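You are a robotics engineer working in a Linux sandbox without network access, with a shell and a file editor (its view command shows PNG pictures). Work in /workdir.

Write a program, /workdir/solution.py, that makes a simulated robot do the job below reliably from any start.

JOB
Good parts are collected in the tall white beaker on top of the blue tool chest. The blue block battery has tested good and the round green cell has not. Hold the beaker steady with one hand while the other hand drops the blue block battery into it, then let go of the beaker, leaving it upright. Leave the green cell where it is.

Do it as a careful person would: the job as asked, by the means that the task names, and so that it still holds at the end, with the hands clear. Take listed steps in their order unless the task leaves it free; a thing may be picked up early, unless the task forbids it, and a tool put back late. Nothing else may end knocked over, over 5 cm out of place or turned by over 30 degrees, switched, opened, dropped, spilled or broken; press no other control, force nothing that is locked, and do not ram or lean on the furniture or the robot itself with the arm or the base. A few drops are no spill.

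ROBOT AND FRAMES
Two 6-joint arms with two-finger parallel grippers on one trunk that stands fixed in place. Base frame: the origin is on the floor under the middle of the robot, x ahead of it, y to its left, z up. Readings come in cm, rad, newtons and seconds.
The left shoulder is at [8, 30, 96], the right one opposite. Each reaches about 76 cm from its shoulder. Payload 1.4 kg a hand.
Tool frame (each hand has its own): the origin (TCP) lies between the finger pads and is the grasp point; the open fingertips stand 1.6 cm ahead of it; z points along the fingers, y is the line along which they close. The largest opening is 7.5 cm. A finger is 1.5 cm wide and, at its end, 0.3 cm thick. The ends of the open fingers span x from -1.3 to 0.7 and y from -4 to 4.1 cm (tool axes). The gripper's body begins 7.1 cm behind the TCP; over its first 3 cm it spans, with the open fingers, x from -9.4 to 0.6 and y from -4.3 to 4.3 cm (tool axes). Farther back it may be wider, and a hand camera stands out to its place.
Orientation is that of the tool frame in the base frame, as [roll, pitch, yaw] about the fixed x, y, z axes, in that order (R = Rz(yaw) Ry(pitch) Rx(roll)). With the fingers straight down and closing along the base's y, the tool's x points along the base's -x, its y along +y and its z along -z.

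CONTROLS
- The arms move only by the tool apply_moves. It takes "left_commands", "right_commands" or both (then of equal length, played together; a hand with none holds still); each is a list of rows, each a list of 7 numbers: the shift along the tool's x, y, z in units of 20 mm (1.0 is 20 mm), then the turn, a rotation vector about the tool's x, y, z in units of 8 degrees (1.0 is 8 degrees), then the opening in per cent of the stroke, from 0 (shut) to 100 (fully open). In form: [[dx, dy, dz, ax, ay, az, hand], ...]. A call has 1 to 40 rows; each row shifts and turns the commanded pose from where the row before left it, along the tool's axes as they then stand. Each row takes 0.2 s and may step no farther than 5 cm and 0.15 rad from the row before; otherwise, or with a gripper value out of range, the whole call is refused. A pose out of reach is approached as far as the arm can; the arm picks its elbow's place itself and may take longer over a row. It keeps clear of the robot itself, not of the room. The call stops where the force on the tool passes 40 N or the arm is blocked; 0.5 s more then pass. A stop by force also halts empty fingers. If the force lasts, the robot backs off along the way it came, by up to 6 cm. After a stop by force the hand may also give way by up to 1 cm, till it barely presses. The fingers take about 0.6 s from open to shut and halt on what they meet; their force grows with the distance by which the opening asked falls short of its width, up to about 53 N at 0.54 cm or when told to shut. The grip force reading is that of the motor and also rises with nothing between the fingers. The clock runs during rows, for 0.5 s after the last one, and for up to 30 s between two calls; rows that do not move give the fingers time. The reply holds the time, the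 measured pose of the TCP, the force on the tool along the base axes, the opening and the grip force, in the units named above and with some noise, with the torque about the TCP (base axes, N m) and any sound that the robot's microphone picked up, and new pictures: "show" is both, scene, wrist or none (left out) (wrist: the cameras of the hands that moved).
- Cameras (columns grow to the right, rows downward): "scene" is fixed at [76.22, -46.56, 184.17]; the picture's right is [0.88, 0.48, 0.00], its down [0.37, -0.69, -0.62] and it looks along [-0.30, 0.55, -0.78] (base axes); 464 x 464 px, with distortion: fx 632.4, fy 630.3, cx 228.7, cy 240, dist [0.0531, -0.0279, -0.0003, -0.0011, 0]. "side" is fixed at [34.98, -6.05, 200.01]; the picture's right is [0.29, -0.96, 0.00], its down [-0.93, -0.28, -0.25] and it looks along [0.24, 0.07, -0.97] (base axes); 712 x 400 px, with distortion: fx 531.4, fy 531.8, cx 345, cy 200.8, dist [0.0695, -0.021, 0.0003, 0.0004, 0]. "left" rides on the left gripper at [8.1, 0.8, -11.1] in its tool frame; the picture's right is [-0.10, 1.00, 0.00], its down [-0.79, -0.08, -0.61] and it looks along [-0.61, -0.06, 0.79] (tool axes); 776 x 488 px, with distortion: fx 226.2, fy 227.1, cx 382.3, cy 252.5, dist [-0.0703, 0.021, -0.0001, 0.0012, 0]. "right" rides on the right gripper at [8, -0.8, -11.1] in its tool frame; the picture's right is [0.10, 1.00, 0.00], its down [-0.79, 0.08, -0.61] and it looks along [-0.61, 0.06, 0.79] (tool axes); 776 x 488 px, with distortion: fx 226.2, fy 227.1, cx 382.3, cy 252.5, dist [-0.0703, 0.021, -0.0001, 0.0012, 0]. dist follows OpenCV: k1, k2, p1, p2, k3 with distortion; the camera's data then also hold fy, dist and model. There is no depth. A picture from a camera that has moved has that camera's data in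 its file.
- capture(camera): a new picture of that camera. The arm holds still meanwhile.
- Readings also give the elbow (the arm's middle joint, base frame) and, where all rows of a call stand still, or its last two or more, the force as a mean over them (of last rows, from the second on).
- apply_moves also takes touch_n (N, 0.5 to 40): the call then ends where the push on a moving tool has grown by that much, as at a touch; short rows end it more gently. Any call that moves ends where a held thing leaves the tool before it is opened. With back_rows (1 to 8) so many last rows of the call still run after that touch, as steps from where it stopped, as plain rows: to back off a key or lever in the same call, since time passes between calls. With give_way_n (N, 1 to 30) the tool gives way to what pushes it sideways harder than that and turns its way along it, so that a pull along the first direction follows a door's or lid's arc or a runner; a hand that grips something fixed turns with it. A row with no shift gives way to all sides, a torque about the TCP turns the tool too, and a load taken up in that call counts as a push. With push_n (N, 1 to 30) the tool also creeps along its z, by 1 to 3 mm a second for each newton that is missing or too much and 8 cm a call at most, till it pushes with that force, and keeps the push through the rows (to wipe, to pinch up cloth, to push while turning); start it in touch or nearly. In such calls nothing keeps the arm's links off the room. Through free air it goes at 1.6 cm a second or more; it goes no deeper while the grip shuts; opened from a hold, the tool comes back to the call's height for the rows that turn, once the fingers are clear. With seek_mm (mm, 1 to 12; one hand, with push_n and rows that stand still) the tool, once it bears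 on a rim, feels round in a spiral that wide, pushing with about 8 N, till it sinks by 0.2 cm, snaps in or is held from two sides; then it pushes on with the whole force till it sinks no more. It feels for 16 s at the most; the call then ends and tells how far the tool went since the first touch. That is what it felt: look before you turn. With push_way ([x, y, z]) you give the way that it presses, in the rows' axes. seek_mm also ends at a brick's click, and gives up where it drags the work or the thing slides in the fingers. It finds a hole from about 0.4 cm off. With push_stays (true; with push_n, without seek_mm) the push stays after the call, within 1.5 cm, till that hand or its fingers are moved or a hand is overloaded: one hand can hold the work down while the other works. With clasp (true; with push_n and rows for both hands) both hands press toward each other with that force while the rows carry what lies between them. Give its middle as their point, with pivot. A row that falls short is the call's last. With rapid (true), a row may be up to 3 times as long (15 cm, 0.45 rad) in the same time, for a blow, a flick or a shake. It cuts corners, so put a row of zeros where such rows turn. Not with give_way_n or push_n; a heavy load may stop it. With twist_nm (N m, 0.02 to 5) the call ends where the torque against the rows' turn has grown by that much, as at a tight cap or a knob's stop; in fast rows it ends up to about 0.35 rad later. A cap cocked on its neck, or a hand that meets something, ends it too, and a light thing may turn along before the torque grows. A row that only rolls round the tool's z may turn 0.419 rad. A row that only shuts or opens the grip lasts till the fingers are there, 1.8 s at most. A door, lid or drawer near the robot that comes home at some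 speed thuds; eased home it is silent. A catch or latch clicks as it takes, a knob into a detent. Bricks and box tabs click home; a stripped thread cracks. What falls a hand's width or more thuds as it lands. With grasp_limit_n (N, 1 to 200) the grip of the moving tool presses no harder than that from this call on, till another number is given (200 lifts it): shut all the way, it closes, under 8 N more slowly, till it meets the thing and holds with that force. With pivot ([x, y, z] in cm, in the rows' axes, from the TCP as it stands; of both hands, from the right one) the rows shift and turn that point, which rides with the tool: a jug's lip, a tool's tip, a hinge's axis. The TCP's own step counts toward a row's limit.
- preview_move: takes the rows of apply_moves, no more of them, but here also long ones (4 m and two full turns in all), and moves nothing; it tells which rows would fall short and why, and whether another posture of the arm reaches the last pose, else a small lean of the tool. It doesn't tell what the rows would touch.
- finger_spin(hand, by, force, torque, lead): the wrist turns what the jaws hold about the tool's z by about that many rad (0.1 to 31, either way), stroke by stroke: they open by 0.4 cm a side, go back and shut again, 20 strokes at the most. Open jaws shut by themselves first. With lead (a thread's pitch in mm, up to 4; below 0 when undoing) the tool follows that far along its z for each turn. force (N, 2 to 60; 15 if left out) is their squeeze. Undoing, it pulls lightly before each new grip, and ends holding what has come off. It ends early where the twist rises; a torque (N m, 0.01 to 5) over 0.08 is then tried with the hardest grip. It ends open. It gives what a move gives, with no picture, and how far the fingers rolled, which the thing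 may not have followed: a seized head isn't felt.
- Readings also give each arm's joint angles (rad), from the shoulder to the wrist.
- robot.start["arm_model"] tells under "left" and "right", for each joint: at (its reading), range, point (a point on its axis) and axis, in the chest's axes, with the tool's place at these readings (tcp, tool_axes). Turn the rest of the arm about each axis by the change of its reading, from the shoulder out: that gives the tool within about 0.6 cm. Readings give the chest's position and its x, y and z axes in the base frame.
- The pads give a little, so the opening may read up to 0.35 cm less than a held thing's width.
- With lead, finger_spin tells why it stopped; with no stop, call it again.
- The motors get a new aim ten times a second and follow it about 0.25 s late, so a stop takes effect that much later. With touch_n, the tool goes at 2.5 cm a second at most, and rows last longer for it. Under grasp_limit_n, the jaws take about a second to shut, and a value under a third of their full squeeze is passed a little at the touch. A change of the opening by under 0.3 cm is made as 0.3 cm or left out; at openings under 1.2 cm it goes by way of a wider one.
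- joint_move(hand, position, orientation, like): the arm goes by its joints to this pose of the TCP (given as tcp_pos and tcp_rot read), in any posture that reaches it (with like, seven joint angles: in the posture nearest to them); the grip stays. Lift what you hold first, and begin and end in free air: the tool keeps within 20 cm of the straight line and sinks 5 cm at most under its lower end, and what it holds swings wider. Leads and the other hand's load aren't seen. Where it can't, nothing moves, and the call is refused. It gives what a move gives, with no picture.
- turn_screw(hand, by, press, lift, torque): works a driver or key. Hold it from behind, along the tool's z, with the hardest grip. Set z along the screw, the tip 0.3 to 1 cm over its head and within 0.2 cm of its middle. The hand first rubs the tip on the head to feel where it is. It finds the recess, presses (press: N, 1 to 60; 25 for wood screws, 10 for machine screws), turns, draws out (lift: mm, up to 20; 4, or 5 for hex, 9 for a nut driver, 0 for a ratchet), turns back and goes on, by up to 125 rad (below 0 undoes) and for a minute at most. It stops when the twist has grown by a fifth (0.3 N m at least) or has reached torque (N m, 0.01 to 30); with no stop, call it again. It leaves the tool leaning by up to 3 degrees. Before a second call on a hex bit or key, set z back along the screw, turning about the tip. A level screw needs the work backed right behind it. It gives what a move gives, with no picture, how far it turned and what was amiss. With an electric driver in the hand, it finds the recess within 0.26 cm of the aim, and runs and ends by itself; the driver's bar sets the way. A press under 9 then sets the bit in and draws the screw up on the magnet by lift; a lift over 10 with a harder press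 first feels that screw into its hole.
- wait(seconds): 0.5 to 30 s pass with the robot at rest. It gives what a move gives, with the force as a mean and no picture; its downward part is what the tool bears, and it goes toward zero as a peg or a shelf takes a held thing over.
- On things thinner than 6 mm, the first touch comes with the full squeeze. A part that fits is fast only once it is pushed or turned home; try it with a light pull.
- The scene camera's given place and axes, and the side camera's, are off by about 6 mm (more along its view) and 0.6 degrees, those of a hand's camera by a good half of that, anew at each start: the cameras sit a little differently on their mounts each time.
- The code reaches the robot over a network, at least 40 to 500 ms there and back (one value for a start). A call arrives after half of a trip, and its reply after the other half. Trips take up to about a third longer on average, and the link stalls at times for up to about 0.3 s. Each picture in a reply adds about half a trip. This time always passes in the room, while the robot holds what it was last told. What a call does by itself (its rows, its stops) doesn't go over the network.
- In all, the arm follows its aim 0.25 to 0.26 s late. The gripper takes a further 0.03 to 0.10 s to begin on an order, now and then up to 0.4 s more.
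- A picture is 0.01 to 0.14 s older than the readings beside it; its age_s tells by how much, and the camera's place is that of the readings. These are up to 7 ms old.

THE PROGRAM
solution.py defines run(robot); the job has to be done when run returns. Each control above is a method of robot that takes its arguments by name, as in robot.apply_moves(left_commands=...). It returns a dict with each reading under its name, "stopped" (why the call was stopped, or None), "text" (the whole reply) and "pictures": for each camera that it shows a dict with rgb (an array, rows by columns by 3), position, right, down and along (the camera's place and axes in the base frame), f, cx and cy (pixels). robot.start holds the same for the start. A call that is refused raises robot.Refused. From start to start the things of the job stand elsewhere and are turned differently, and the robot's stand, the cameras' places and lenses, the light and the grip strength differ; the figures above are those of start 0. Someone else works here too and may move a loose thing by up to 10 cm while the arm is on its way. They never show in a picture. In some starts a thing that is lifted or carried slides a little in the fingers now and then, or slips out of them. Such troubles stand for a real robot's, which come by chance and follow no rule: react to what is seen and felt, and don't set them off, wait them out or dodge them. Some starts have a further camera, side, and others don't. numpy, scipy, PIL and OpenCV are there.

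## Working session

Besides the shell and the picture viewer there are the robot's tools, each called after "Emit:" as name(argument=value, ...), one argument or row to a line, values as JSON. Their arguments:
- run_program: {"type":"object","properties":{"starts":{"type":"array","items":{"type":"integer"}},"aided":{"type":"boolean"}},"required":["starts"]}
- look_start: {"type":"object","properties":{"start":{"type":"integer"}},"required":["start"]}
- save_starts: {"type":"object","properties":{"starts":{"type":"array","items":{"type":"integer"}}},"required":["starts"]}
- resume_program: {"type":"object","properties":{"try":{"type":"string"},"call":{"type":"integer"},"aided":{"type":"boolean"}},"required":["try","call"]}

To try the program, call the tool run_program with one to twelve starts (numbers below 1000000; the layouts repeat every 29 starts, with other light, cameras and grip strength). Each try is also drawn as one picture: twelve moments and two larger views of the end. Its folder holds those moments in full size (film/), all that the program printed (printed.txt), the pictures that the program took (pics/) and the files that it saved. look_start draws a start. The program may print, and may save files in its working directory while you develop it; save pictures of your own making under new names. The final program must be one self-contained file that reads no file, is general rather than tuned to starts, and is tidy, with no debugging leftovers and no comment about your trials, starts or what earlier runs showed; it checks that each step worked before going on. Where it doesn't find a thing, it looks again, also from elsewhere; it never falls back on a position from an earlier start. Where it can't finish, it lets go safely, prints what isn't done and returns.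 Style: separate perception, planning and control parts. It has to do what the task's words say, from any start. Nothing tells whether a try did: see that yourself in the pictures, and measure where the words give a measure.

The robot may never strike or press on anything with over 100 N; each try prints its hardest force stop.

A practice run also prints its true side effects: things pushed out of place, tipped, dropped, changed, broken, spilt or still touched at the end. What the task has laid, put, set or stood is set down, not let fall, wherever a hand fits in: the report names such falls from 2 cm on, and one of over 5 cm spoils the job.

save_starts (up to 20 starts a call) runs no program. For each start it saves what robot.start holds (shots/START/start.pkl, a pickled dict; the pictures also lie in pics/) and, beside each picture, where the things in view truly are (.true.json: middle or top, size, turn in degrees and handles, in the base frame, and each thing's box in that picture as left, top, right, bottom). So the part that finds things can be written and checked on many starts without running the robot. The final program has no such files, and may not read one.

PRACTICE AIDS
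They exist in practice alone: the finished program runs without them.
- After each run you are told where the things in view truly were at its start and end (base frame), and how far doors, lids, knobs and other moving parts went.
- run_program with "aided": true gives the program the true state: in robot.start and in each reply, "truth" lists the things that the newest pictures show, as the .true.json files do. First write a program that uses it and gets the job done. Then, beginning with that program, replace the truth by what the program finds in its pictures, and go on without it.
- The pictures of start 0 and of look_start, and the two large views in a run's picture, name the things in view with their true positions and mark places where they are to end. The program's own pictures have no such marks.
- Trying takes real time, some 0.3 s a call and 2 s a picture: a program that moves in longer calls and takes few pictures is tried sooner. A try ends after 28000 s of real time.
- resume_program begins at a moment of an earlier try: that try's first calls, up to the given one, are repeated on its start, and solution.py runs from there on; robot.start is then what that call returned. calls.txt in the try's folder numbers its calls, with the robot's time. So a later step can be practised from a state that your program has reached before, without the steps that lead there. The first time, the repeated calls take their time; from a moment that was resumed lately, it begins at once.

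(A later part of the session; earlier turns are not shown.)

```bash
cd /workdir && cat dev/p0_head.py dev/p1_percep.py
```

```text
"""Hold the beaker by its rim with one hand and drop the block battery into it with the other.

Lengths are in cm and angles in rad, in the robot's base frame.
"""
import copy
from dataclasses import dataclass, replace

import cv2
import numpy as np
from scipy.sparse.csgraph import shortest_path
from scipy.spatial.transform import Rotation

UP = np.array([0.0, 0.0, 1.0])
DEG = np.pi / 180
SIDES = ("left", "right")
STROKE = 7.5

# Sizes of the furniture and of the things of the job.
TOP_Z = 96.0                         # the mat on the chest
MAT_HALF = np.array([22.1, 33.1])    # half its depth and width, inside the lip
LIP_WIDTH, LIP_HEIGHT = 1.0, 0.9
BEAKER_HEIGHT, RIM_RADIUS, FOOT_RADIUS, WALL = 13.0, 4.8, 4.45, 0.25
RIM_Z = TOP_Z + BEAKER_HEIGHT
STANDING, ON_EDGE, FLAT = (2.55, 1.7, 4.45), (4.45, 1.7, 2.55), (4.45, 2.55, 1.7)


def heading(angle):
    """Level unit vectors at these azimuths."""
    angle = np.asarray(angle, float)
    return np.stack([np.cos(angle), np.sin(angle), np.zeros_like(angle)], -1)


def azimuth(vector):
    return np.arctan2(vector[..., 1], vector[..., 0])


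def dot(a, b):
    return np.einsum("...i,...i->...", a, b)


def length(vector):
    return np.sqrt(dot(vector, vector))


def turned(vector, angle):
    """Vectors turned about the vertical."""
    c, s = np.cos(angle), np.sin(angle)
    x, y = c * vector[..., 0] - s * vector[..., 1], s * vector[..., 0] + c * vector[..., 1]
    return np.stack([x, y, np.broadcast_to(vector[..., 2], x.shape)], -1)


def transposed(matrix):
    return np.swapaxes(matrix, -1, -2)


def foot(place):
    """The point on the mat for places given as (x, y, yaw)."""
    return place * [1, 1, 0] + TOP_Z * UP


def apart(place, other):
    """The distance on the mat between places."""
    return length((place - other)[..., :2])


def grid(*axes):
    """Every combination of the values on these axes, one a row."""
    return np.stack(np.meshgrid(*axes, indexing="ij"), -1).reshape(-1, len(axes))


# ======================================================================================
# Perception: outlines of known shapes are laid on the edges in the pictures
# ======================================================================================

BLUE, BRIGHT, ANY = range(3)         # an edge has blue inside, brighter inside, or any contrast
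EDGE_SCALE = (0.05, 0.05, 0.04)      # the slope at which an edge counts as half sure
EDGE_BLOOM = np.array([0.4, 0.5, 0.0])   # pixels by which an edge shows outside its place
DIRECTIONS = 16


@dataclass
class Outline:
    """Points on a thing's edges; seen from the camera, the inside is left of each tangent."""
    points: np.ndarray
    tangents: np.ndarray
    kinds: np.ndarray
    shown: np.ndarray


@dataclass
class Chest:
    place: np.ndarray
    name = "chest"

    def outline(self, place, eye):
        """The line between the mat and the blue lip."""
        local, inward = [], []
        for axis, count in ((0, 30), (1, 20)):
            for side, along in grid([-1, 1], np.linspace(-0.96, 0.96, count)):
                local.append(np.r_[np.roll([side, along], axis) * MAT_HALF, 0])
                inward.append(np.r_[np.roll([-side, 0], axis), 0])
        yaw = place[..., None, 2]
        points = foot(place)[..., None, :] + turned(np.array(local), yaw)
        inward = turned(np.array(inward), yaw)
        over_lip = dot(eye[..., None, :] - points, inward) < 0
        points = points + LIP_HEIGHT * over_lip[..., None] * UP
        return Outline(points, np.cross(UP, inward), np.full(len(local), BLUE), np.ones_like(over_lip))

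    def hides(self, eye, points):
        """Whether the lip stands between the eye and these points."""
        eye, points = self.local(eye), self.local(points)
        beyond = np.maximum(np.abs(eye[:2]) - MAT_HALF, 0)
        entry = (beyond / (np.abs(points - eye)[..., :2] + 1e-6)).max(-1)
        return (entry > 0) & (eye[2] + entry * (points[..., 2] - eye[2]) < LIP_HEIGHT + 0.15)

    def local(self, points):
        """Points in the chest's axes: depth, side and height over the mat."""
        return turned(points - foot(self.place), -self.place[2])

    def places(self, step, inset):
        """Places all over the mat."""
        half = MAT_HALF - inset
        local = grid(np.arange(-half[0], half[0], step), np.arange(-half[1], half[1], step), [0.0])
        return (turned(local, self.place[2]) + self.place) * [1, 1, 0]


@dataclass
class Beaker:
    place: np.ndarray
    name = "beaker"

    def outline(self, place, eye):
        """The rim, both flanks and the near side of the foot."""
        base = foot(place)[..., None, :]
        to_eye = eye[..., None, :] - base
        facing, height = azimuth(to_eye), to_eye[..., 2]
        taper = (RIM_RADIUS - FOOT_RADIUS) / BEAKER_HEIGHT
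        flank = np.arccos(np.clip((FOOT_RADIUS + taper * height) / length(to_eye[..., :2]), 0, 0.99))
        around, rise = np.linspace(-np.pi, np.pi, 36, endpoint=False), np.linspace(0.1, 0.95, 14)
        angle = facing + np.concatenate([around + 0 * flank, flank + 0 * rise, -flank + 0 * rise,
                                         flank * np.linspace(-0.8, 0.8, 6)], -1)
        z = BEAKER_HEIGHT * np.r_[np.ones(36), rise, rise, np.zeros(6)]
        on_rim, on_foot = z == BEAKER_HEIGHT, z == 0
        points = base + (FOOT_RADIUS + taper * z - 0.2 * on_foot)[:, None] * heading(angle) + z[:, None] * UP
        tangents = np.where((on_rim | on_foot)[:, None], heading(angle + np.pi / 2), UP)
        from_above = height > BEAKER_HEIGHT + 0.06 * length(to_eye)
        shown = ~on_rim | from_above | (np.cos(angle - facing) > np.cos(flank))
        return Outline(points, tangents, np.where(on_rim & from_above, BRIGHT, ANY), shown)

    def hides(self, eye, points):
        """Whether the beaker stands between the eye and these points."""
        rays, centre = points - eye, (self.place - eye)[:2]
        span = length(rays[..., :2]) + 1e-6
        along = rays[..., :2] @ centre / span
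        half_chord = np.sqrt(np.maximum((RIM_RADIUS + 0.2) ** 2 - centre @ centre + along ** 2, 0))
        leaves = np.minimum((along + half_chord) / span, 1)
        return ((half_chord > 0) & (along > 0) & (along - half_chord < span)
                & (eye[2] + leaves * rays[..., 2] < RIM_Z + 0.2))


@dataclass
class Battery:
    place: np.ndarray
    size: tuple = STANDING
    name = "battery"

    def outline(self, place, eye):
        """The silhouette of the block."""
        half, axes = np.array(self.size) / 2, np.eye(3)
        local, first, second = [], [], []
        for k in range(3):
            for a, b in grid([-1, 1], [-1, 1]):
                u, v = a * axes[(k + 1) % 3], b * axes[(k + 2) % 3]
                for along in np.linspace(-0.7, 0.7, 1 + int(1.7 * self.size[k])):
                    local.append((u + v + along * axes[k] + UP) * half)
                    first.append(u)
                    second.append(v)
        yaw = place[..., None, 2]
        points = foot(place)[..., None, :] + turned(np.array(local), yaw)
        first, second = turned(np.array(first), yaw), turned(np.array(second), yaw)
        to_eye = eye[..., None, :] - points
        sees_first, sees_second = dot(to_eye, first) > 0, dot(to_eye, second) > 0
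        tangents = np.cross(first, second) * np.where(sees_first, 1, -1)[..., None]
        return Outline(points, tangents, np.full(len(local), BLUE), sees_first != sees_second)

    def hides(self, eye, points):
        return np.zeros(points.shape[:-1], bool)


@dataclass
class Fingers:
    """Both fingertips, in tool axes; their place is (opening, 0, 0)."""
    place: np.ndarray
    name = "fingers"
    CORNERS = np.array([(-4.0, 0.0, -3.3), (-0.72, 0.0, 1.37), (0.62, 0.0, 1.38), (0.62, 0.29, 1.35),
                        (0.64, 0.74, -1.33), (0.64, 1.51, -3.2)])
    COUNTS = (8, 3, 1, 7, 6)

    def outline(self, place, eye):
        """The silhouettes of the dark fingers against what lies behind them."""
        steps = np.repeat(np.diff(self.CORNERS, axis=0), self.COUNTS, 0)
        share = np.concatenate([(np.arange(count) + 0.7) / (count + 0.4) for count in self.COUNTS])
        one = np.repeat(self.CORNERS[:-1], self.COUNTS, 0) + share[:, None] * steps
        outward = np.repeat([[0, 0.5, 0], [0, -0.5, 0]], len(one), 0)
        points = np.vstack([one, one * [1, -1, 1]]) + place[..., None, :1] * outward
        tangents = np.vstack([steps, steps * [-1, 1, -1]])
        return Outline(points, tangents / length(tangents)[:, None], np.full(len(outward), BRIGHT),
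                       np.ones(points.shape[:-1], bool))


class View:
    """One picture with its lens and its edges.

    name is the camera's error in the belief, and pose(error) gives the camera's place and axes.
    blockers are balls (x, y, z, radius) that fill the robot's parts.
    """

    def __init__(self, picture, name, pose, blockers):
        self.name, self.pose, self.blockers = name, pose, blockers
        self.focal = np.array([picture["f"], picture.get("fy", picture["f"])])
        self.centre = np.array([picture["cx"], picture["cy"]])
        self.dist = np.array(picture.get("dist", np.zeros(5)), float)
        rgb = cv2.GaussianBlur(np.asarray(picture["rgb"], np.float32), (0, 0), 0.8)
        self.size = np.array(rgb.shape[1::-1])
        red, green, blue = cv2.split(rgb)
        self.blue = np.clip((blue - np.maximum(red, 0.9 * green)) / (blue + red + 20), 0, 0.3)
        self.green = np.clip((green - np.maximum(red, 0.9 * blue)) / (green + red + 20), 0, 0.3)
        layers = np.dstack([self.blue, np.log(rgb + 25)])
        self.slopes = [cv2.Sobel(layers, cv2.CV_32F, dx, 1 - dx, scale=0.125) for dx in (1, 0)]
        self.maps = {}

    def project(self, points, pose):
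        """Pixels of points (..., n, 3), and whether they lie in the picture."""
        eye, axes = pose
        local = (points - eye[..., None, :]) @ transposed(axes)
        depth = np.maximum(local[..., 2], 0.5)
        x, y = local[..., 0] / depth, local[..., 1] / depth
        k1, k2, p1, p2, k3 = self.dist
        r2 = np.minimum(x * x + y * y, 5.0)
        gain = 1 + r2 * (k1 + r2 * (k2 + r2 * k3))
        u = (x * gain + 2 * p1 * x * y + p2 * (r2 + 2 * x * x)) * self.focal[0] + self.centre[0]
        v = (y * gain + 2 * p2 * x * y + p1 * (r2 + 2 * y * y)) * self.focal[1] + self.centre[1]
        inside = (depth > 1) & (r2 < 5) & (u > 3) & (v > 3) & (u < self.size[0] - 4) & (v < self.size[1] - 4)
        return np.stack([u, v], -1), inside

    def trace(self, outline, pose):
        """Pixels, inward normals and visibility of an outline."""
        pixels, inside = self.project(outline.points, pose)
        step = self.project(outline.points + 0.05 * outline.tangents, pose)[0] - pixels
        normals = step[..., ::-1] * [1, -1] / (length(step)[..., None] + 1e-9)
        return pixels - EDGE_BLOOM[outline.kinds][..., None] * normals, normals, inside & outline.shown

    def clear(self, eye, points, things):
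        """Whether neither the robot nor one of these things stands between the eye and the points."""
        rays, centres = points - eye, self.blockers[:, :3] - eye
        reach = length(rays)[..., None]
        nearest = rays @ centres.T / reach
        along = np.clip(nearest, 0, reach)
        hidden = (dot(centres, centres) - 2 * along * nearest + along ** 2 < self.blockers[:, 3] ** 2).any(-1)
        for thing in things:
            hidden |= thing.hides(eye, points)
        return ~hidden

    def colour_at(self, layer, points, pose):
        """The values of the blue or green layer where these points show."""
        pixels, inside = self.project(points, pose)
        return self.sample(layer, pixels) * inside

    @staticmethod
    def sample(image, pixels):
        flat = pixels.reshape(-1, 2).astype(np.float32)
        padded = np.resize(flat, (-(-len(flat) // 1000), 1000, 2))
        values = cv2.remap(image, padded, None, cv2.INTER_LINEAR)
        return values.reshape(-1, *image.shape[2:])[:len(flat)].reshape(pixels.shape[:-1] + image.shape[2:])

    @staticmethod
    def edge_rater(dx, dy, kind):
        """From the layers' slopes, a function that rates an edge of this kind (0 to 1) by its normal."""
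        if kind == ANY:
            xx, xy, yy = (dot(a[..., 1:], b[..., 1:]) for a, b in ((dx, dx), (dx, dy), (dy, dy)))
        else:
            x, y = (d[..., 0].copy() if kind == BLUE else dot(d[..., 1:], np.float32([1, 1, 1]) / 3) for d in (dx, dy))

        def rate(c, s):
            if kind == ANY:
                across = np.abs(c * c * xx + 2 * c * s * xy + s * s * yy)
                slope = np.sqrt(across) - np.sqrt(np.abs(xx + yy - across))
            else:
                slope = c * x + s * y - np.abs(c * y - s * x)
            slope = np.maximum(slope, 0)
            return slope / (slope + EDGE_SCALE[kind])
        return rate

    def edge_maps(self, kind, slack):
        """At half size, for each direction, how near a fitting edge each pixel is."""
        if (kind, slack) not in self.maps:
            if slack == 0:
                rate = self.edge_rater(*self.slopes, kind)
                normals = heading(np.arange(DIRECTIONS) * 2 * np.pi / DIRECTIONS).astype(np.float32)
                maps = [cv2.dilate(rate(c, s), np.ones((2, 2), np.uint8))[1::2, 1::2] for c, s, _ in normals]
            else:
                maps = [cv2.GaussianBlur(cv2.dilate(fine, np.ones((2 * slack + 1,) * 2, np.uint8)), (0, 0), 0.6 * slack)
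                        for fine in self.edge_maps(kind, 0)]
            self.maps[kind, slack] = np.array(maps)
        return self.maps[kind, slack]

    def support(self, outline, pose, tolerance):
        """How far the edges speak for each of many outlines that may lie off by tolerance pixels."""
        slack = min((0, 1, 2, 3, 5, 8), key=lambda half: abs(2 * half + 1 - tolerance))
        pixels, normals, shown = self.trace(outline, pose)
        column, row = np.moveaxis(np.clip(pixels / 2 + 0.25, 0, self.size // 2 - 1).astype(int), -1, 0)
        direction = np.rint(azimuth(normals) * DIRECTIONS / (2 * np.pi)).astype(int) % DIRECTIONS
        values = np.zeros(shown.shape)
        for kind in np.unique(outline.kinds):
            values += (outline.kinds == kind) * self.edge_maps(kind, slack)[direction, row, column]
        return ((values - 0.12) * shown).sum(-1) / np.maximum(outline.shown.sum(-1), 1)

    def nearest_edges(self, pixels, normals, kinds, reach):
        """Offset along each normal to the likeliest edge within reach, and that edge's rating."""
        offsets = np.arange(-reach, reach + 0.1, 0.5)
        tangents = normals[:, ::-1] * [1, -1]
        spots = (pixels[:, None, None] + offsets[:, None, None] * normals[:, None, None]
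                 + np.array([-1.5, 0, 1.5])[:, None] * tangents[:, None, None])
        dx, dy = (self.sample(image, spots).mean(2) for image in self.slopes)
        rating = np.choose(kinds[:, None], [self.edge_rater(dx, dy, kind)(normals[:, :1], normals[:, 1:])
                                            for kind in (BLUE, BRIGHT, ANY)])
        left, middle, right = rating[:, :-2], rating[:, 1:-1], rating[:, 2:]
        peaks = middle * ((middle > left) & (middle >= right))
        rows, best = np.arange(len(pixels)), np.argmax(peaks / (1 + (2 * offsets[1:-1] / reach) ** 2), 1)
        bend = np.minimum(left + right - 2 * middle, -1e-6)[rows, best]
        return offsets[1:-1][best] + np.clip(0.25 * (left - right)[rows, best] / bend, -0.25, 0.25), peaks[rows, best]


class Belief:
    """Named values, the things' places and the cameras' errors, with their joint covariance."""

    def __init__(self, sizes):
        ends = np.cumsum(list(sizes.values()))
        self.index = {name: np.arange(end - size, end) for (name, size), end in zip(sizes.items(), ends)}
        self.mean, self.cov = np.zeros(ends[-1]), np.eye(ends[-1])

    def __getitem__(self, name):
        return self.mean[self.index[name]]

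    def reset(self, name, value, sigma):
        index = self.index[name]
        self.mean[index] = value
        self.cov[index] = self.cov[:, index] = 0
        self.loosen(name, sigma)

    def loosen(self, name, sigma):
        self.cov[self.index[name], self.index[name]] += np.square(sigma)

    def spread(self, name):
        """A matrix that turns unit noise into this value's uncertainty."""
        return np.linalg.cholesky(self.cov[np.ix_(self.index[name], self.index[name])]).T


@dataclass
class Fit:
    mean: np.ndarray
    cov: np.ndarray
    met: dict           # for each view and thing, how many outline points lie on an edge
    in_view: dict       # and how many could have

    def share(self, name, least=12):
        """The largest share of a thing's outline that lies on edges, over the views that show it."""
        return max((self.met[key] / max(count, least) for key, count in self.in_view.items() if key[1] == name),
                   default=0)


def edge_terms(belief, mean, view, thing, clear, reach):
    """For one outline in one view: offsets to the edges, their ratings and how they change with the belief."""
    index = np.r_[belief.index[view.name], belief.index[thing.name]]
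    trial = mean[index] + 1e-4 * np.eye(len(index) + 1, len(index), -1)
    pose = view.pose(trial[:, :-3])
    outline = thing.outline(trial[:, -3:], pose[0])
    pixels, normals, shown = view.trace(outline, pose)
    used = shown.all(0) & clear & (np.ptp(np.broadcast_to(outline.kinds, shown.shape), axis=0) == 0)
    slopes = np.zeros((used.sum(), len(mean)))
    if not used.any():
        return np.zeros(0), np.zeros(0), slopes
    pixels, normals, kinds = pixels[:, used], normals[0, used], np.broadcast_to(outline.kinds, shown.shape)[0, used]
    slopes[:, index] = dot(pixels[1:] - pixels[0], normals).T / 1e-4
    return (*view.nearest_edges(pixels[0], normals, kinds, reach), slopes)


def fit_outlines(belief, views, things, reach, start=None):
    """The belief adjusted till the things' outlines lie on edges that are at most reach pixels away."""
    mean = belief.mean if start is None else start
    prior = np.linalg.inv(belief.cov)
    pairs = []
    for view in views:
        eye = view.pose(mean[belief.index[view.name]])[0]
        for thing in things:
            others = [other for other in things if other is not thing and not isinstance(thing, Beaker)]
            pairs.append((view, thing, view.clear(eye, thing.outline(thing.place, eye).points, others)))
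    for reach in (*np.geomspace(reach, 3, 4), 3, 3):
        terms = [edge_terms(belief, mean, *pair, reach) for pair in pairs]
        offsets, ratings, slopes = (np.concatenate(part) for part in zip(*terms))
        step = np.zeros(len(mean))
        for _ in range(4):
            weights = ratings / (1 + ((offsets - slopes @ step) / (0.3 * reach)) ** 2) ** 2 / (0.4 * reach) ** 2
            information = slopes.T * weights @ slopes + prior
            step = np.linalg.solve(information, slopes.T * weights @ offsets + prior @ (belief.mean - mean))
        mean = mean + step
    keys = [(view.name, thing.name) for view, thing, _ in pairs]
    met = [((np.abs(offset - slope @ step) < 1.3) & (rating > 0.15)).sum() for offset, rating, slope in terms]
    return Fit(mean, np.linalg.inv(information), dict(zip(keys, met)), dict(zip(keys, (len(t[0]) for t in terms))))


def climb(score, candidates, spread, tolerance, rounds=3):
    """The best few candidates and their scores, found by trying ever closer around the leaders."""
    random = np.random.default_rng(0)
    for k in range(rounds):
        scores = np.concatenate([score(part, tolerance / 2 ** k)
                                 for part in np.array_split(candidates, 1 + len(candidates) // 1500)])
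        leaders = np.argsort(-scores)[:max(40 >> k, 8)]
        best, scores = candidates[leaders], scores[leaders]
        scatter = random.normal(size=(800, len(spread))) @ spread / 2 ** k
        candidates = np.vstack([best, best[random.integers(len(best), size=len(scatter))] + scatter])
    return best, scores


def find_camera(belief, view, things, tolerance):
    """The fit for a camera that may be far off, with the things taken as known."""
    mean, spread = belief[view.name], belief.spread(view.name)

    def score(errors, pixels):
        pose = view.pose(errors)
        outlines = (thing.outline(np.tile(thing.place, (len(errors), 1)), pose[0]) for thing in things)
        return (sum(view.support(outline, pose, pixels) for outline in outlines)
                - 0.003 * length((errors - mean) @ np.linalg.inv(spread)) ** 2)

    errors = mean + np.random.default_rng(1).normal(size=(2500, len(mean))) @ spread
    fits = []
    for error in climb(score, errors, 0.35 * spread, tolerance)[0][:3]:
        start = belief.mean.copy()
        start[belief.index[view.name]] = error
        fits.append(fit_outlines(belief, [view], things, 6, start))
    return max(fits, key=lambda fit: sum(fit.met.values()))


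def find_thing(belief, views, thing, places, spread, others):
    """The thing at the place, near one of these, that the views speak for most; and its score."""
    poses = [view.pose(belief[view.name]) for view in views]
    middle = foot(places.mean(0))

    def score(candidates, tolerance):
        total = np.zeros(len(candidates))
        for view, pose in zip(views, poses):
            tops = foot(candidates) + 2 * UP
            seen = view.clear(pose[0], tops, others) if others else np.ones(len(tops), bool)
            pixels = tolerance * view.focal[0] / length(middle - pose[0])
            total[seen] += view.support(thing.outline(candidates[seen], pose[0]), pose, pixels)
        return total

    best, scores = climb(score, places, np.diag(spread), 1.3 * spread[0])
    return replace(thing, place=best[0]), scores[0]


def rigid_pose(eye, axes):
    """The pose function of a camera whose error is a small turn and a shift."""
    return lambda error: (eye + error[..., 3:], axes @ Rotation.from_rotvec(error[..., :3]).as_matrix())


def given_pose(picture):
    return np.array(picture["position"], float), np.array([picture[k] for k in ("right", "down", "along")], float)
```

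```bash
cd /workdir && cat dev/p1b_scene.py dev/p2_plan.py
```

```text
class Scene:
    """What is known of the things, and of how far the cameras and the arms lie from their readings."""
    CAMERA_ERROR = [0.7 * DEG] * 3 + [0.8] * 3
    MOUNT_ERROR = [0.35 * DEG] * 3 + [0.4] * 3
    ARM_ERROR = np.r_[np.array([1.0, 1.0, 1.2, 2.0, 2.5, 2.5]) * DEG, [0.2] * 3]
    ARM_DRIFT = np.r_[np.array([0.1, 0.15, 0.15, 0.25, 0.25, 0.25]) * DEG, [0.1] * 3]
    SEEN = {"chest": 0.35, "beaker": 0.5, "battery": 0.5, "fingers": 0.55}

    def __init__(self, arms):
        self.arms = arms
        self.belief = Belief(dict(chest=3, beaker=3, battery=3, scene=6, side=6, left=9, right=9))
        for name in ("scene", "side"):
            self.belief.reset(name, 0, self.CAMERA_ERROR)
        for side in SIDES:
            self.belief.reset(side, 0, self.ARM_ERROR)
        self.chest = self.beaker = self.battery = self.cell = None
        self.mounts, self.aligned = {}, set()

    def view(self, name, picture, postures):
        """A view from a picture taken with the arms in these postures (joints and opening of each side)."""
        balls = {side: self.arms[side].balls(*postures[side]) for side in SIDES}
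        if name not in SIDES:
            return View(picture, name, rigid_pose(*given_pose(picture)), np.vstack(list(balls.values())))
        arm, (joints, opening) = self.arms[name], postures[name]
        balls[name] = balls[name][:CAMERA.start] - [0, 0, 0, 0.2]
        view = View(picture, name, None, np.zeros((0, 4)))
        (eye, axes), (position, tool) = given_pose(picture), arm.read_pose(joints)
        mount = (eye - position) @ tool, axes @ tool
        if name not in self.mounts and opening > STROKE - 0.2:
            self.measure_mount(view, mount, opening)
        eye, axes = self.mounts.get(name, mount)

        def pose(error):
            position, tool = arm.chain(joints, error)[:2]
            return position + tool @ eye, axes @ transposed(tool)

        view.pose, view.blockers = pose, np.vstack(list(balls.values()))
        return view

    def measure_mount(self, view, mount, opening):
        """Finds where a hand's camera truly sits from where it shows the fingertips."""
        belief = Belief({view.name: 6, "fingers": 3})
        belief.reset(view.name, 0, self.MOUNT_ERROR)
        belief.reset("fingers", [opening, 0, 0], 0.02)
        view.pose = rigid_pose(*mount)
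        fit = find_camera(belief, view, [Fingers(belief["fingers"])], 9)
        if self.shows(fit, "fingers"):
            self.mounts[view.name] = view.pose(fit.mean[:6])

    def shows(self, fit, name):
        return fit.share(name) >= self.SEEN[name]

    def accept(self, fit, things):
        self.belief.mean, self.belief.cov = fit.mean, fit.cov
        for thing in things:
            setattr(self, thing.name, thing)
        for thing in filter(None, (self.chest, self.beaker, self.battery)):
            setattr(self, thing.name, replace(thing, place=self.belief[thing.name]))
        for side, arm in self.arms.items():
            arm.error = self.belief[side]

    def expect(self, thing):
        """Notes that the robot has put a thing at a new place."""
        self.belief.reset(thing.name, thing.place, (0.7, 0.7, 8 * DEG))
        setattr(self, thing.name, thing)

    def find_chest(self, views):
        """Looks for the chest anywhere before the robot, with its front toward it."""
        depth, side, yaw = grid(np.arange(52, 96, 2.5), np.arange(-35, 41, 3), np.arange(-64, 65, 4) * DEG).T
        places = turned(np.c_[depth, side, yaw], yaw)
        chest, _ = find_thing(self.belief, views, Chest(None), places, (1.8, 1.8, 2 * DEG), [])
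        belief = copy.deepcopy(self.belief)
        belief.reset("chest", chest.place, (2, 2, 2 * DEG))
        fit = fit_outlines(belief, views, [chest], 16)
        if self.shows(fit, "chest"):
            self.belief.reset("chest", fit.mean[belief.index["chest"]], (2, 2, 2 * DEG))
            self.chest = replace(chest, place=self.belief["chest"])

    def align(self, view):
        """Finds a camera's error from the known things; tells whether that worked."""
        things = [thing for thing in (self.chest, self.beaker) if thing]
        fit = find_camera(self.belief, view, things, 16)
        if any(self.shows(fit, thing.name) for thing in things):
            self.accept(fit, [])
            self.aligned.add(view.name)
        return view.name in self.aligned

    def update(self, views, wanted):
        """Learns from new views, and searches the mat for wanted things that aren't where they were.

        Gives the names of the things that were seen.
        """
        for view in views:
            if view.name in SIDES:
                self.belief.loosen(view.name, self.ARM_DRIFT)
        views = [view for view in views if view.name in self.aligned or self.align(view)]
        seen, best = [self.chest], None
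        for name, search in (("beaker", self.search_beaker), ("battery", self.search_battery)):
            thing, fit = getattr(self, name), None
            if thing and views:
                self.belief.loosen(name, (0.4, 0.4, 3 * DEG))
                fit = fit_outlines(self.belief, views, seen + [thing], 8)
            if views and name in wanted and not (fit and self.shows(fit, name)):
                thing, belief = search(views), copy.deepcopy(self.belief)
                belief.reset(name, thing.place, (1, 1, 12 * DEG))
                fit = fit_outlines(belief, views, seen + [thing], 6)
                if self.shows(fit, name):
                    self.belief = belief
            if fit and self.shows(fit, name):
                seen, best = seen + [thing], fit
        if best:
            self.accept(best, seen)
        return {thing.name for thing in seen}

    def search_beaker(self, views):
        places = self.chest.places(1.2, FOOT_RADIUS - 1)
        return find_thing(self.belief, views, Beaker(None), places, (0.8, 0.8, 0), [])[0]

    def search_battery(self, views):
        """The likeliest battery among the bluest places, standing or lying."""
        others = [self.beaker] if self.beaker else []
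        places = self.chest.places(0.7, 0.5)
        blue = sum(np.minimum(view.colour_at(view.blue, foot(places) + 1.3 * UP, view.pose(self.belief[view.name])), 0.15)
                   for view in views)
        for beaker in others:
            blue[apart(places, beaker.place) < FOOT_RADIUS] = 0
        places = (places[np.argsort(-blue)[:500], None] + np.arange(0, 180, 30)[:, None] * DEG * UP).reshape(-1, 3)
        found = [find_thing(self.belief, views, Battery(None, size), places, (0.4, 0.4, 12 * DEG), others)
                 for size in (STANDING, ON_EDGE, FLAT)]
        return max(found, key=lambda pair: pair[1])[0]

    def find_cell(self, views):
        """Notes where the green cell lies, so that it can be kept clear of."""
        places = self.chest.places(0.5, 1)
        green = sum(np.minimum(view.colour_at(view.green, foot(places) + 0.7 * UP, view.pose(self.belief[view.name])), 0.12)
                    for view in views if view.name in self.aligned)
        if np.max(green) > 0.08:
            self.cell = np.median(places[green > 0.8 * green.max()], axis=0)


# ======================================================================================
# Planning: the arms' kinematics, gaps to the things around, stances and routes
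# ======================================================================================

FINGERTIP = np.array([0.65, 0.0, 1.45])      # the corner on the camera's side, in tool axes
STORED_FROM = -6.5                           # the chest's depth from which other things are stored on it
# Rows of balls that fill a finger: z, half thickness, radius and the x of each ball, in tool axes.
FINGER_ROWS = ((0.9, 0.2, 0.7, (0,)), (-0.3, 0.25, 0.7, (0, -1)), (-1.7, 0.4, 0.75, (-0.1, -1.2, -2.3)),
               (-3.2, 0.7, 0.95, (-0.3, -2, -3.6)), (-4.7, 1.05, 1.2, (-0.5, -2.2, -3.9, -5.5)),
               (-6.2, 1.15, 1.35, (-0.6, -2.5, -4.4, -6.3, -8.2)))
FINGER_BALLS = np.array([(x, side * half, z, radius) for z, half, radius, xs in FINGER_ROWS
                         for x in xs for side in (-1, 1)])
BODY_BALLS = np.array([(x, y, -8.5, 1.7) for x in (-0.8, -3.2, -5.6, -8) for y in (-3, -1, 1, 3)]
                      + [(-8.3, 0, -10.8, 1.7)] + [(-4.4, 0, z, 3.2) for z in (-11, -14, -17)])
CAMERA_BALLS = np.array([(x, 0.06 * x + 0.3, 0.1 * x - 12.9, 0.8) for x in (0, 1.6, 3.2, 4.8, 6.4)]
                        + [(8.7, 0.85, -12, 1.8)])
FINGERS = slice(0, len(FINGER_BALLS))
NOT_FINGERS = slice(FINGERS.stop, None)
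CAMERA = slice(FINGERS.stop + len(BODY_BALLS), FINGERS.stop + len(BODY_BALLS) + len(CAMERA_BALLS))


def tool_axes(bearing, tilt):
    """Tool axes as columns, for fingers that point along a bearing, tilted up from straight down."""
    bearing, tilt = np.broadcast_arrays(bearing, tilt)
    z = np.sin(tilt)[..., None] * heading(bearing) - np.cos(tilt)[..., None] * UP
    y = heading(bearing + np.pi / 2)
    return np.stack([np.cross(y, z), y, z], -1)


class Arm:
    """One arm's kinematics. Its error is how far the six joints and the base lie from their readings."""
    OFFSET, UPPER, FORE, CRANK, WRIST = 2.0, 26.4, 25.226, 0.2402, 7.4
    TOOL = np.array([4.4, 0.0, 16.63])

    def __init__(self, side, model, chest_position):
        self.side = side
        self.mirror = 1.0 if side == "left" else -1.0
        self.limits = np.delete(model["range"], 2, 0).T
        self.base = np.add(chest_position, model["point"][0] * np.array([1, 1, 0]))
        self.error = np.zeros(9)

    def chain(self, joints, error):
        """The tool's place and axes, and the points and directions along the arm."""
        q = joints + error[..., :6]
        out, across = heading(-self.mirror * q[..., 0]), heading(np.pi / 2 - self.mirror * q[..., 0])

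        def leaning(angle):
            return np.sin(angle)[..., None] * out + np.cos(angle)[..., None] * UP

        shoulder = self.base + error[..., 6:] + self.OFFSET * out
        elbow = shoulder + self.UPPER * leaning(q[..., 1])
        knuckle = elbow + self.FORE * leaning(q[..., 1] + q[..., 2] - self.CRANK)
        ahead = leaning(q[..., 1:4].sum(-1))
        under = np.cross(across, ahead)
        wrist = knuckle + self.WRIST * ahead
        swing, roll = self.mirror * (q[..., 4:5] - np.pi / 2), -self.mirror * q[..., 5:6]
        z = np.cos(swing) * ahead + np.sin(swing) * across
        x = np.cos(roll) * under + np.sin(roll) * np.cross(z, under)
        axes = np.stack([x, np.cross(z, x), z], -1)
        return wrist + axes @ self.TOOL, axes, (shoulder, elbow, knuckle, wrist, ahead, under, across)

    def pose(self, joints):
        """Where the tool truly is at these joint readings."""
        return self.chain(joints, self.error)[:2]

    def read_pose(self, joints):
        """Where the robot takes the tool to be at these joint readings."""
        return self.chain(joints, np.zeros(9))[:2]

    def solve(self, position, axes, spare=0.4):
        """Joint readings that put the tool truly at a pose, and whether it is reached with room to spare."""
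        wrist = position - axes @ self.TOOL - self.base - self.error[6:]
        bearing = azimuth(wrist)
        out, across = heading(bearing), heading(bearing + np.pi / 2)
        x, z = axes[..., 0], axes[..., 2]
        pitch = np.arctan2(dot(z, out), z[..., 2]) % (2 * np.pi)
        under = np.cos(pitch)[..., None] * out - np.sin(pitch)[..., None] * UP
        far = dot(wrist, out) - self.OFFSET - self.WRIST * np.sin(pitch)
        high = wrist[..., 2] - self.WRIST * np.cos(pitch)
        span = np.hypot(far, high)
        bend = np.arccos(np.clip((span ** 2 - self.UPPER ** 2 - self.FORE ** 2)
                                 / (2 * self.UPPER * self.FORE), -1, 1))
        lift = np.arctan2(far, high) - np.arctan2(self.FORE * np.sin(bend), self.UPPER + self.FORE * np.cos(bend))
        joints = np.stack([-self.mirror * bearing, lift, bend + self.CRANK, pitch - lift - bend - self.CRANK,
                           np.pi / 2 + self.mirror * np.arcsin(np.clip(dot(z, across), -1, 1)),
                           -self.mirror * np.arctan2(dot(x, np.cross(z, under)), dot(x, under))], -1)
        joints = joints - self.error[:6]
        inside = np.minimum(joints - self.limits[0], self.limits[1] - joints).min(-1)
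        return joints, ((self.UPPER + self.FORE - span > spare) & (inside > 0.15 * spare)
                        & (joints[..., 2] > self.CRANK + 0.03))

    def bearing_to(self, place):
        return azimuth(place - self.base)

    def balls(self, joints, opening):
        """Balls (x, y, z, radius) that fill the hand and the arm."""
        position, axes, (shoulder, elbow, knuckle, wrist, ahead, under, across) = self.chain(joints, self.error)
        hand = np.vstack([FINGER_BALLS, BODY_BALLS, CAMERA_BALLS * [1, self.mirror, 1, 1]])
        outward = np.zeros((len(hand), 3))
        outward[FINGERS, 1] = np.sign(FINGER_BALLS[:, 1]) / 2
        local = hand[:, :3] + outward * np.asarray(opening)[..., None, None]
        forearm = knuckle - elbow
        crank = 5.5 * np.cross(forearm, across) / self.FORE
        links = ([(wrist - 4.5 * under, 3.4), (wrist - 7.5 * under, 3.6), (wrist - 5 * under - 3.5 * ahead, 2.8),
                  (knuckle, 4.2), (elbow, 5.0)]
                 + [(elbow + t * forearm + (1 - t) * crank, 3.8) for t in (0.15, 0.35, 0.55, 0.75)]
                 + [(shoulder + t * (elbow - shoulder), 3.8) for t in (0.25, 0.5, 0.75)])
        centres = np.concatenate([position[..., None, :] + local @ transposed(axes),
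                                  np.stack([centre for centre, _ in links], -2)], -2)
        return with_radius(centres, np.r_[hand[:, 3], [radius for _, radius in links]])


def with_radius(centres, radius):
    return np.concatenate([centres, np.broadcast_to(radius, centres.shape[:-1])[..., None]], -1)


def battery_balls(battery):
    """Balls that fill the battery as it rests on the mat."""
    half = np.array(battery.size) / 2
    local = grid(*(np.linspace(0.85 - h, h - 0.85, round(h / 0.75)) for h in half)) + half * UP
    return with_radius(foot(battery.place) + turned(local, battery.place[2]), 1.1)


def cell_balls(place):
    """Balls that cover the cell, whichever way it lies."""
    if place is None:
        return np.zeros((0, 4))
    return with_radius(foot(place) + 0.5 * UP + 2.0 * np.vstack([[0, 0, 0], heading(np.arange(6) * np.pi / 3)]), 1.2)


def ball_gap(balls, others):
    """The smallest gap between each set of balls and one other set."""
    if not len(others):
        return np.full(balls.shape[:-2], np.inf)
    a, b = balls[..., :3] - others[0, :3], others[:, :3] - others[0, :3]
    squares = dot(a, a)[..., None] + dot(b, b) - 2 * a @ b.T
    return ((np.sqrt(np.maximum(squares, 0)) - others[:, 3]).min(-1) - balls[..., 3]).min(-1)


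def box_distance(points, low, high):
    outside = np.maximum(np.subtract(low, points), points - high)
    return length(np.maximum(outside, 0)) + np.minimum(outside.max(-1), 0)


def beaker_gap(balls, beaker):
    """The smallest gap between each set of balls and the beaker's wall."""
    height = balls[..., 2] - TOP_Z
    radius = np.interp(height, [0, BEAKER_HEIGHT], [FOOT_RADIUS, RIM_RADIUS]) - WALL / 2
    distance = np.hypot(length(balls[..., :2] - beaker.place[:2]) - radius, np.maximum(height - BEAKER_HEIGHT, 0))
    return (distance - WALL / 2 - balls[..., 3]).min(-1)


def furniture_gap(balls, chest):
    """The smallest gap between each set of balls and the chest with its lip and handles."""
    local = chest.local(balls[..., :3])
    depth, width = MAT_HALF + LIP_WIDTH
    body = box_distance(local, (-depth, -width, -TOP_Z), (depth, width, 0))
    handles = box_distance(local, (-depth - 4, -width - 7, -TOP_Z), (depth, width, -3.5))
    off_lip = np.abs((np.abs(local[..., :2]) - MAT_HALF).max(-1) - LIP_WIDTH / 2) - LIP_WIDTH / 2
    lip = np.hypot(np.maximum(off_lip, 0), np.maximum(local[..., 2] - LIP_HEIGHT, 0))
    return (np.minimum(np.minimum(body, handles), lip) - balls[..., 3]).min(-1)


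def room_gap(balls, chest):
    """Like furniture_gap, but also for the walls and for what is stored on the back of the top."""
    local = chest.local(balls[..., NOT_FINGERS, :3])
    stored = box_distance(local, (STORED_FROM, -MAT_HALF[1], 0), (*MAT_HALF, 4))
    walls = np.minimum(MAT_HALF[0] + 3 - local[..., 0], local[..., 1] + MAT_HALF[1] + 32)
    return np.minimum(furniture_gap(balls, chest), (np.minimum(stored, walls) - balls[..., NOT_FINGERS, 3]).min(-1))


def shortfall(gap, wanted):
    """A cost that rises as a gap shrinks below the wanted one."""
    return np.maximum(1 - gap / wanted, 0) ** 2
```

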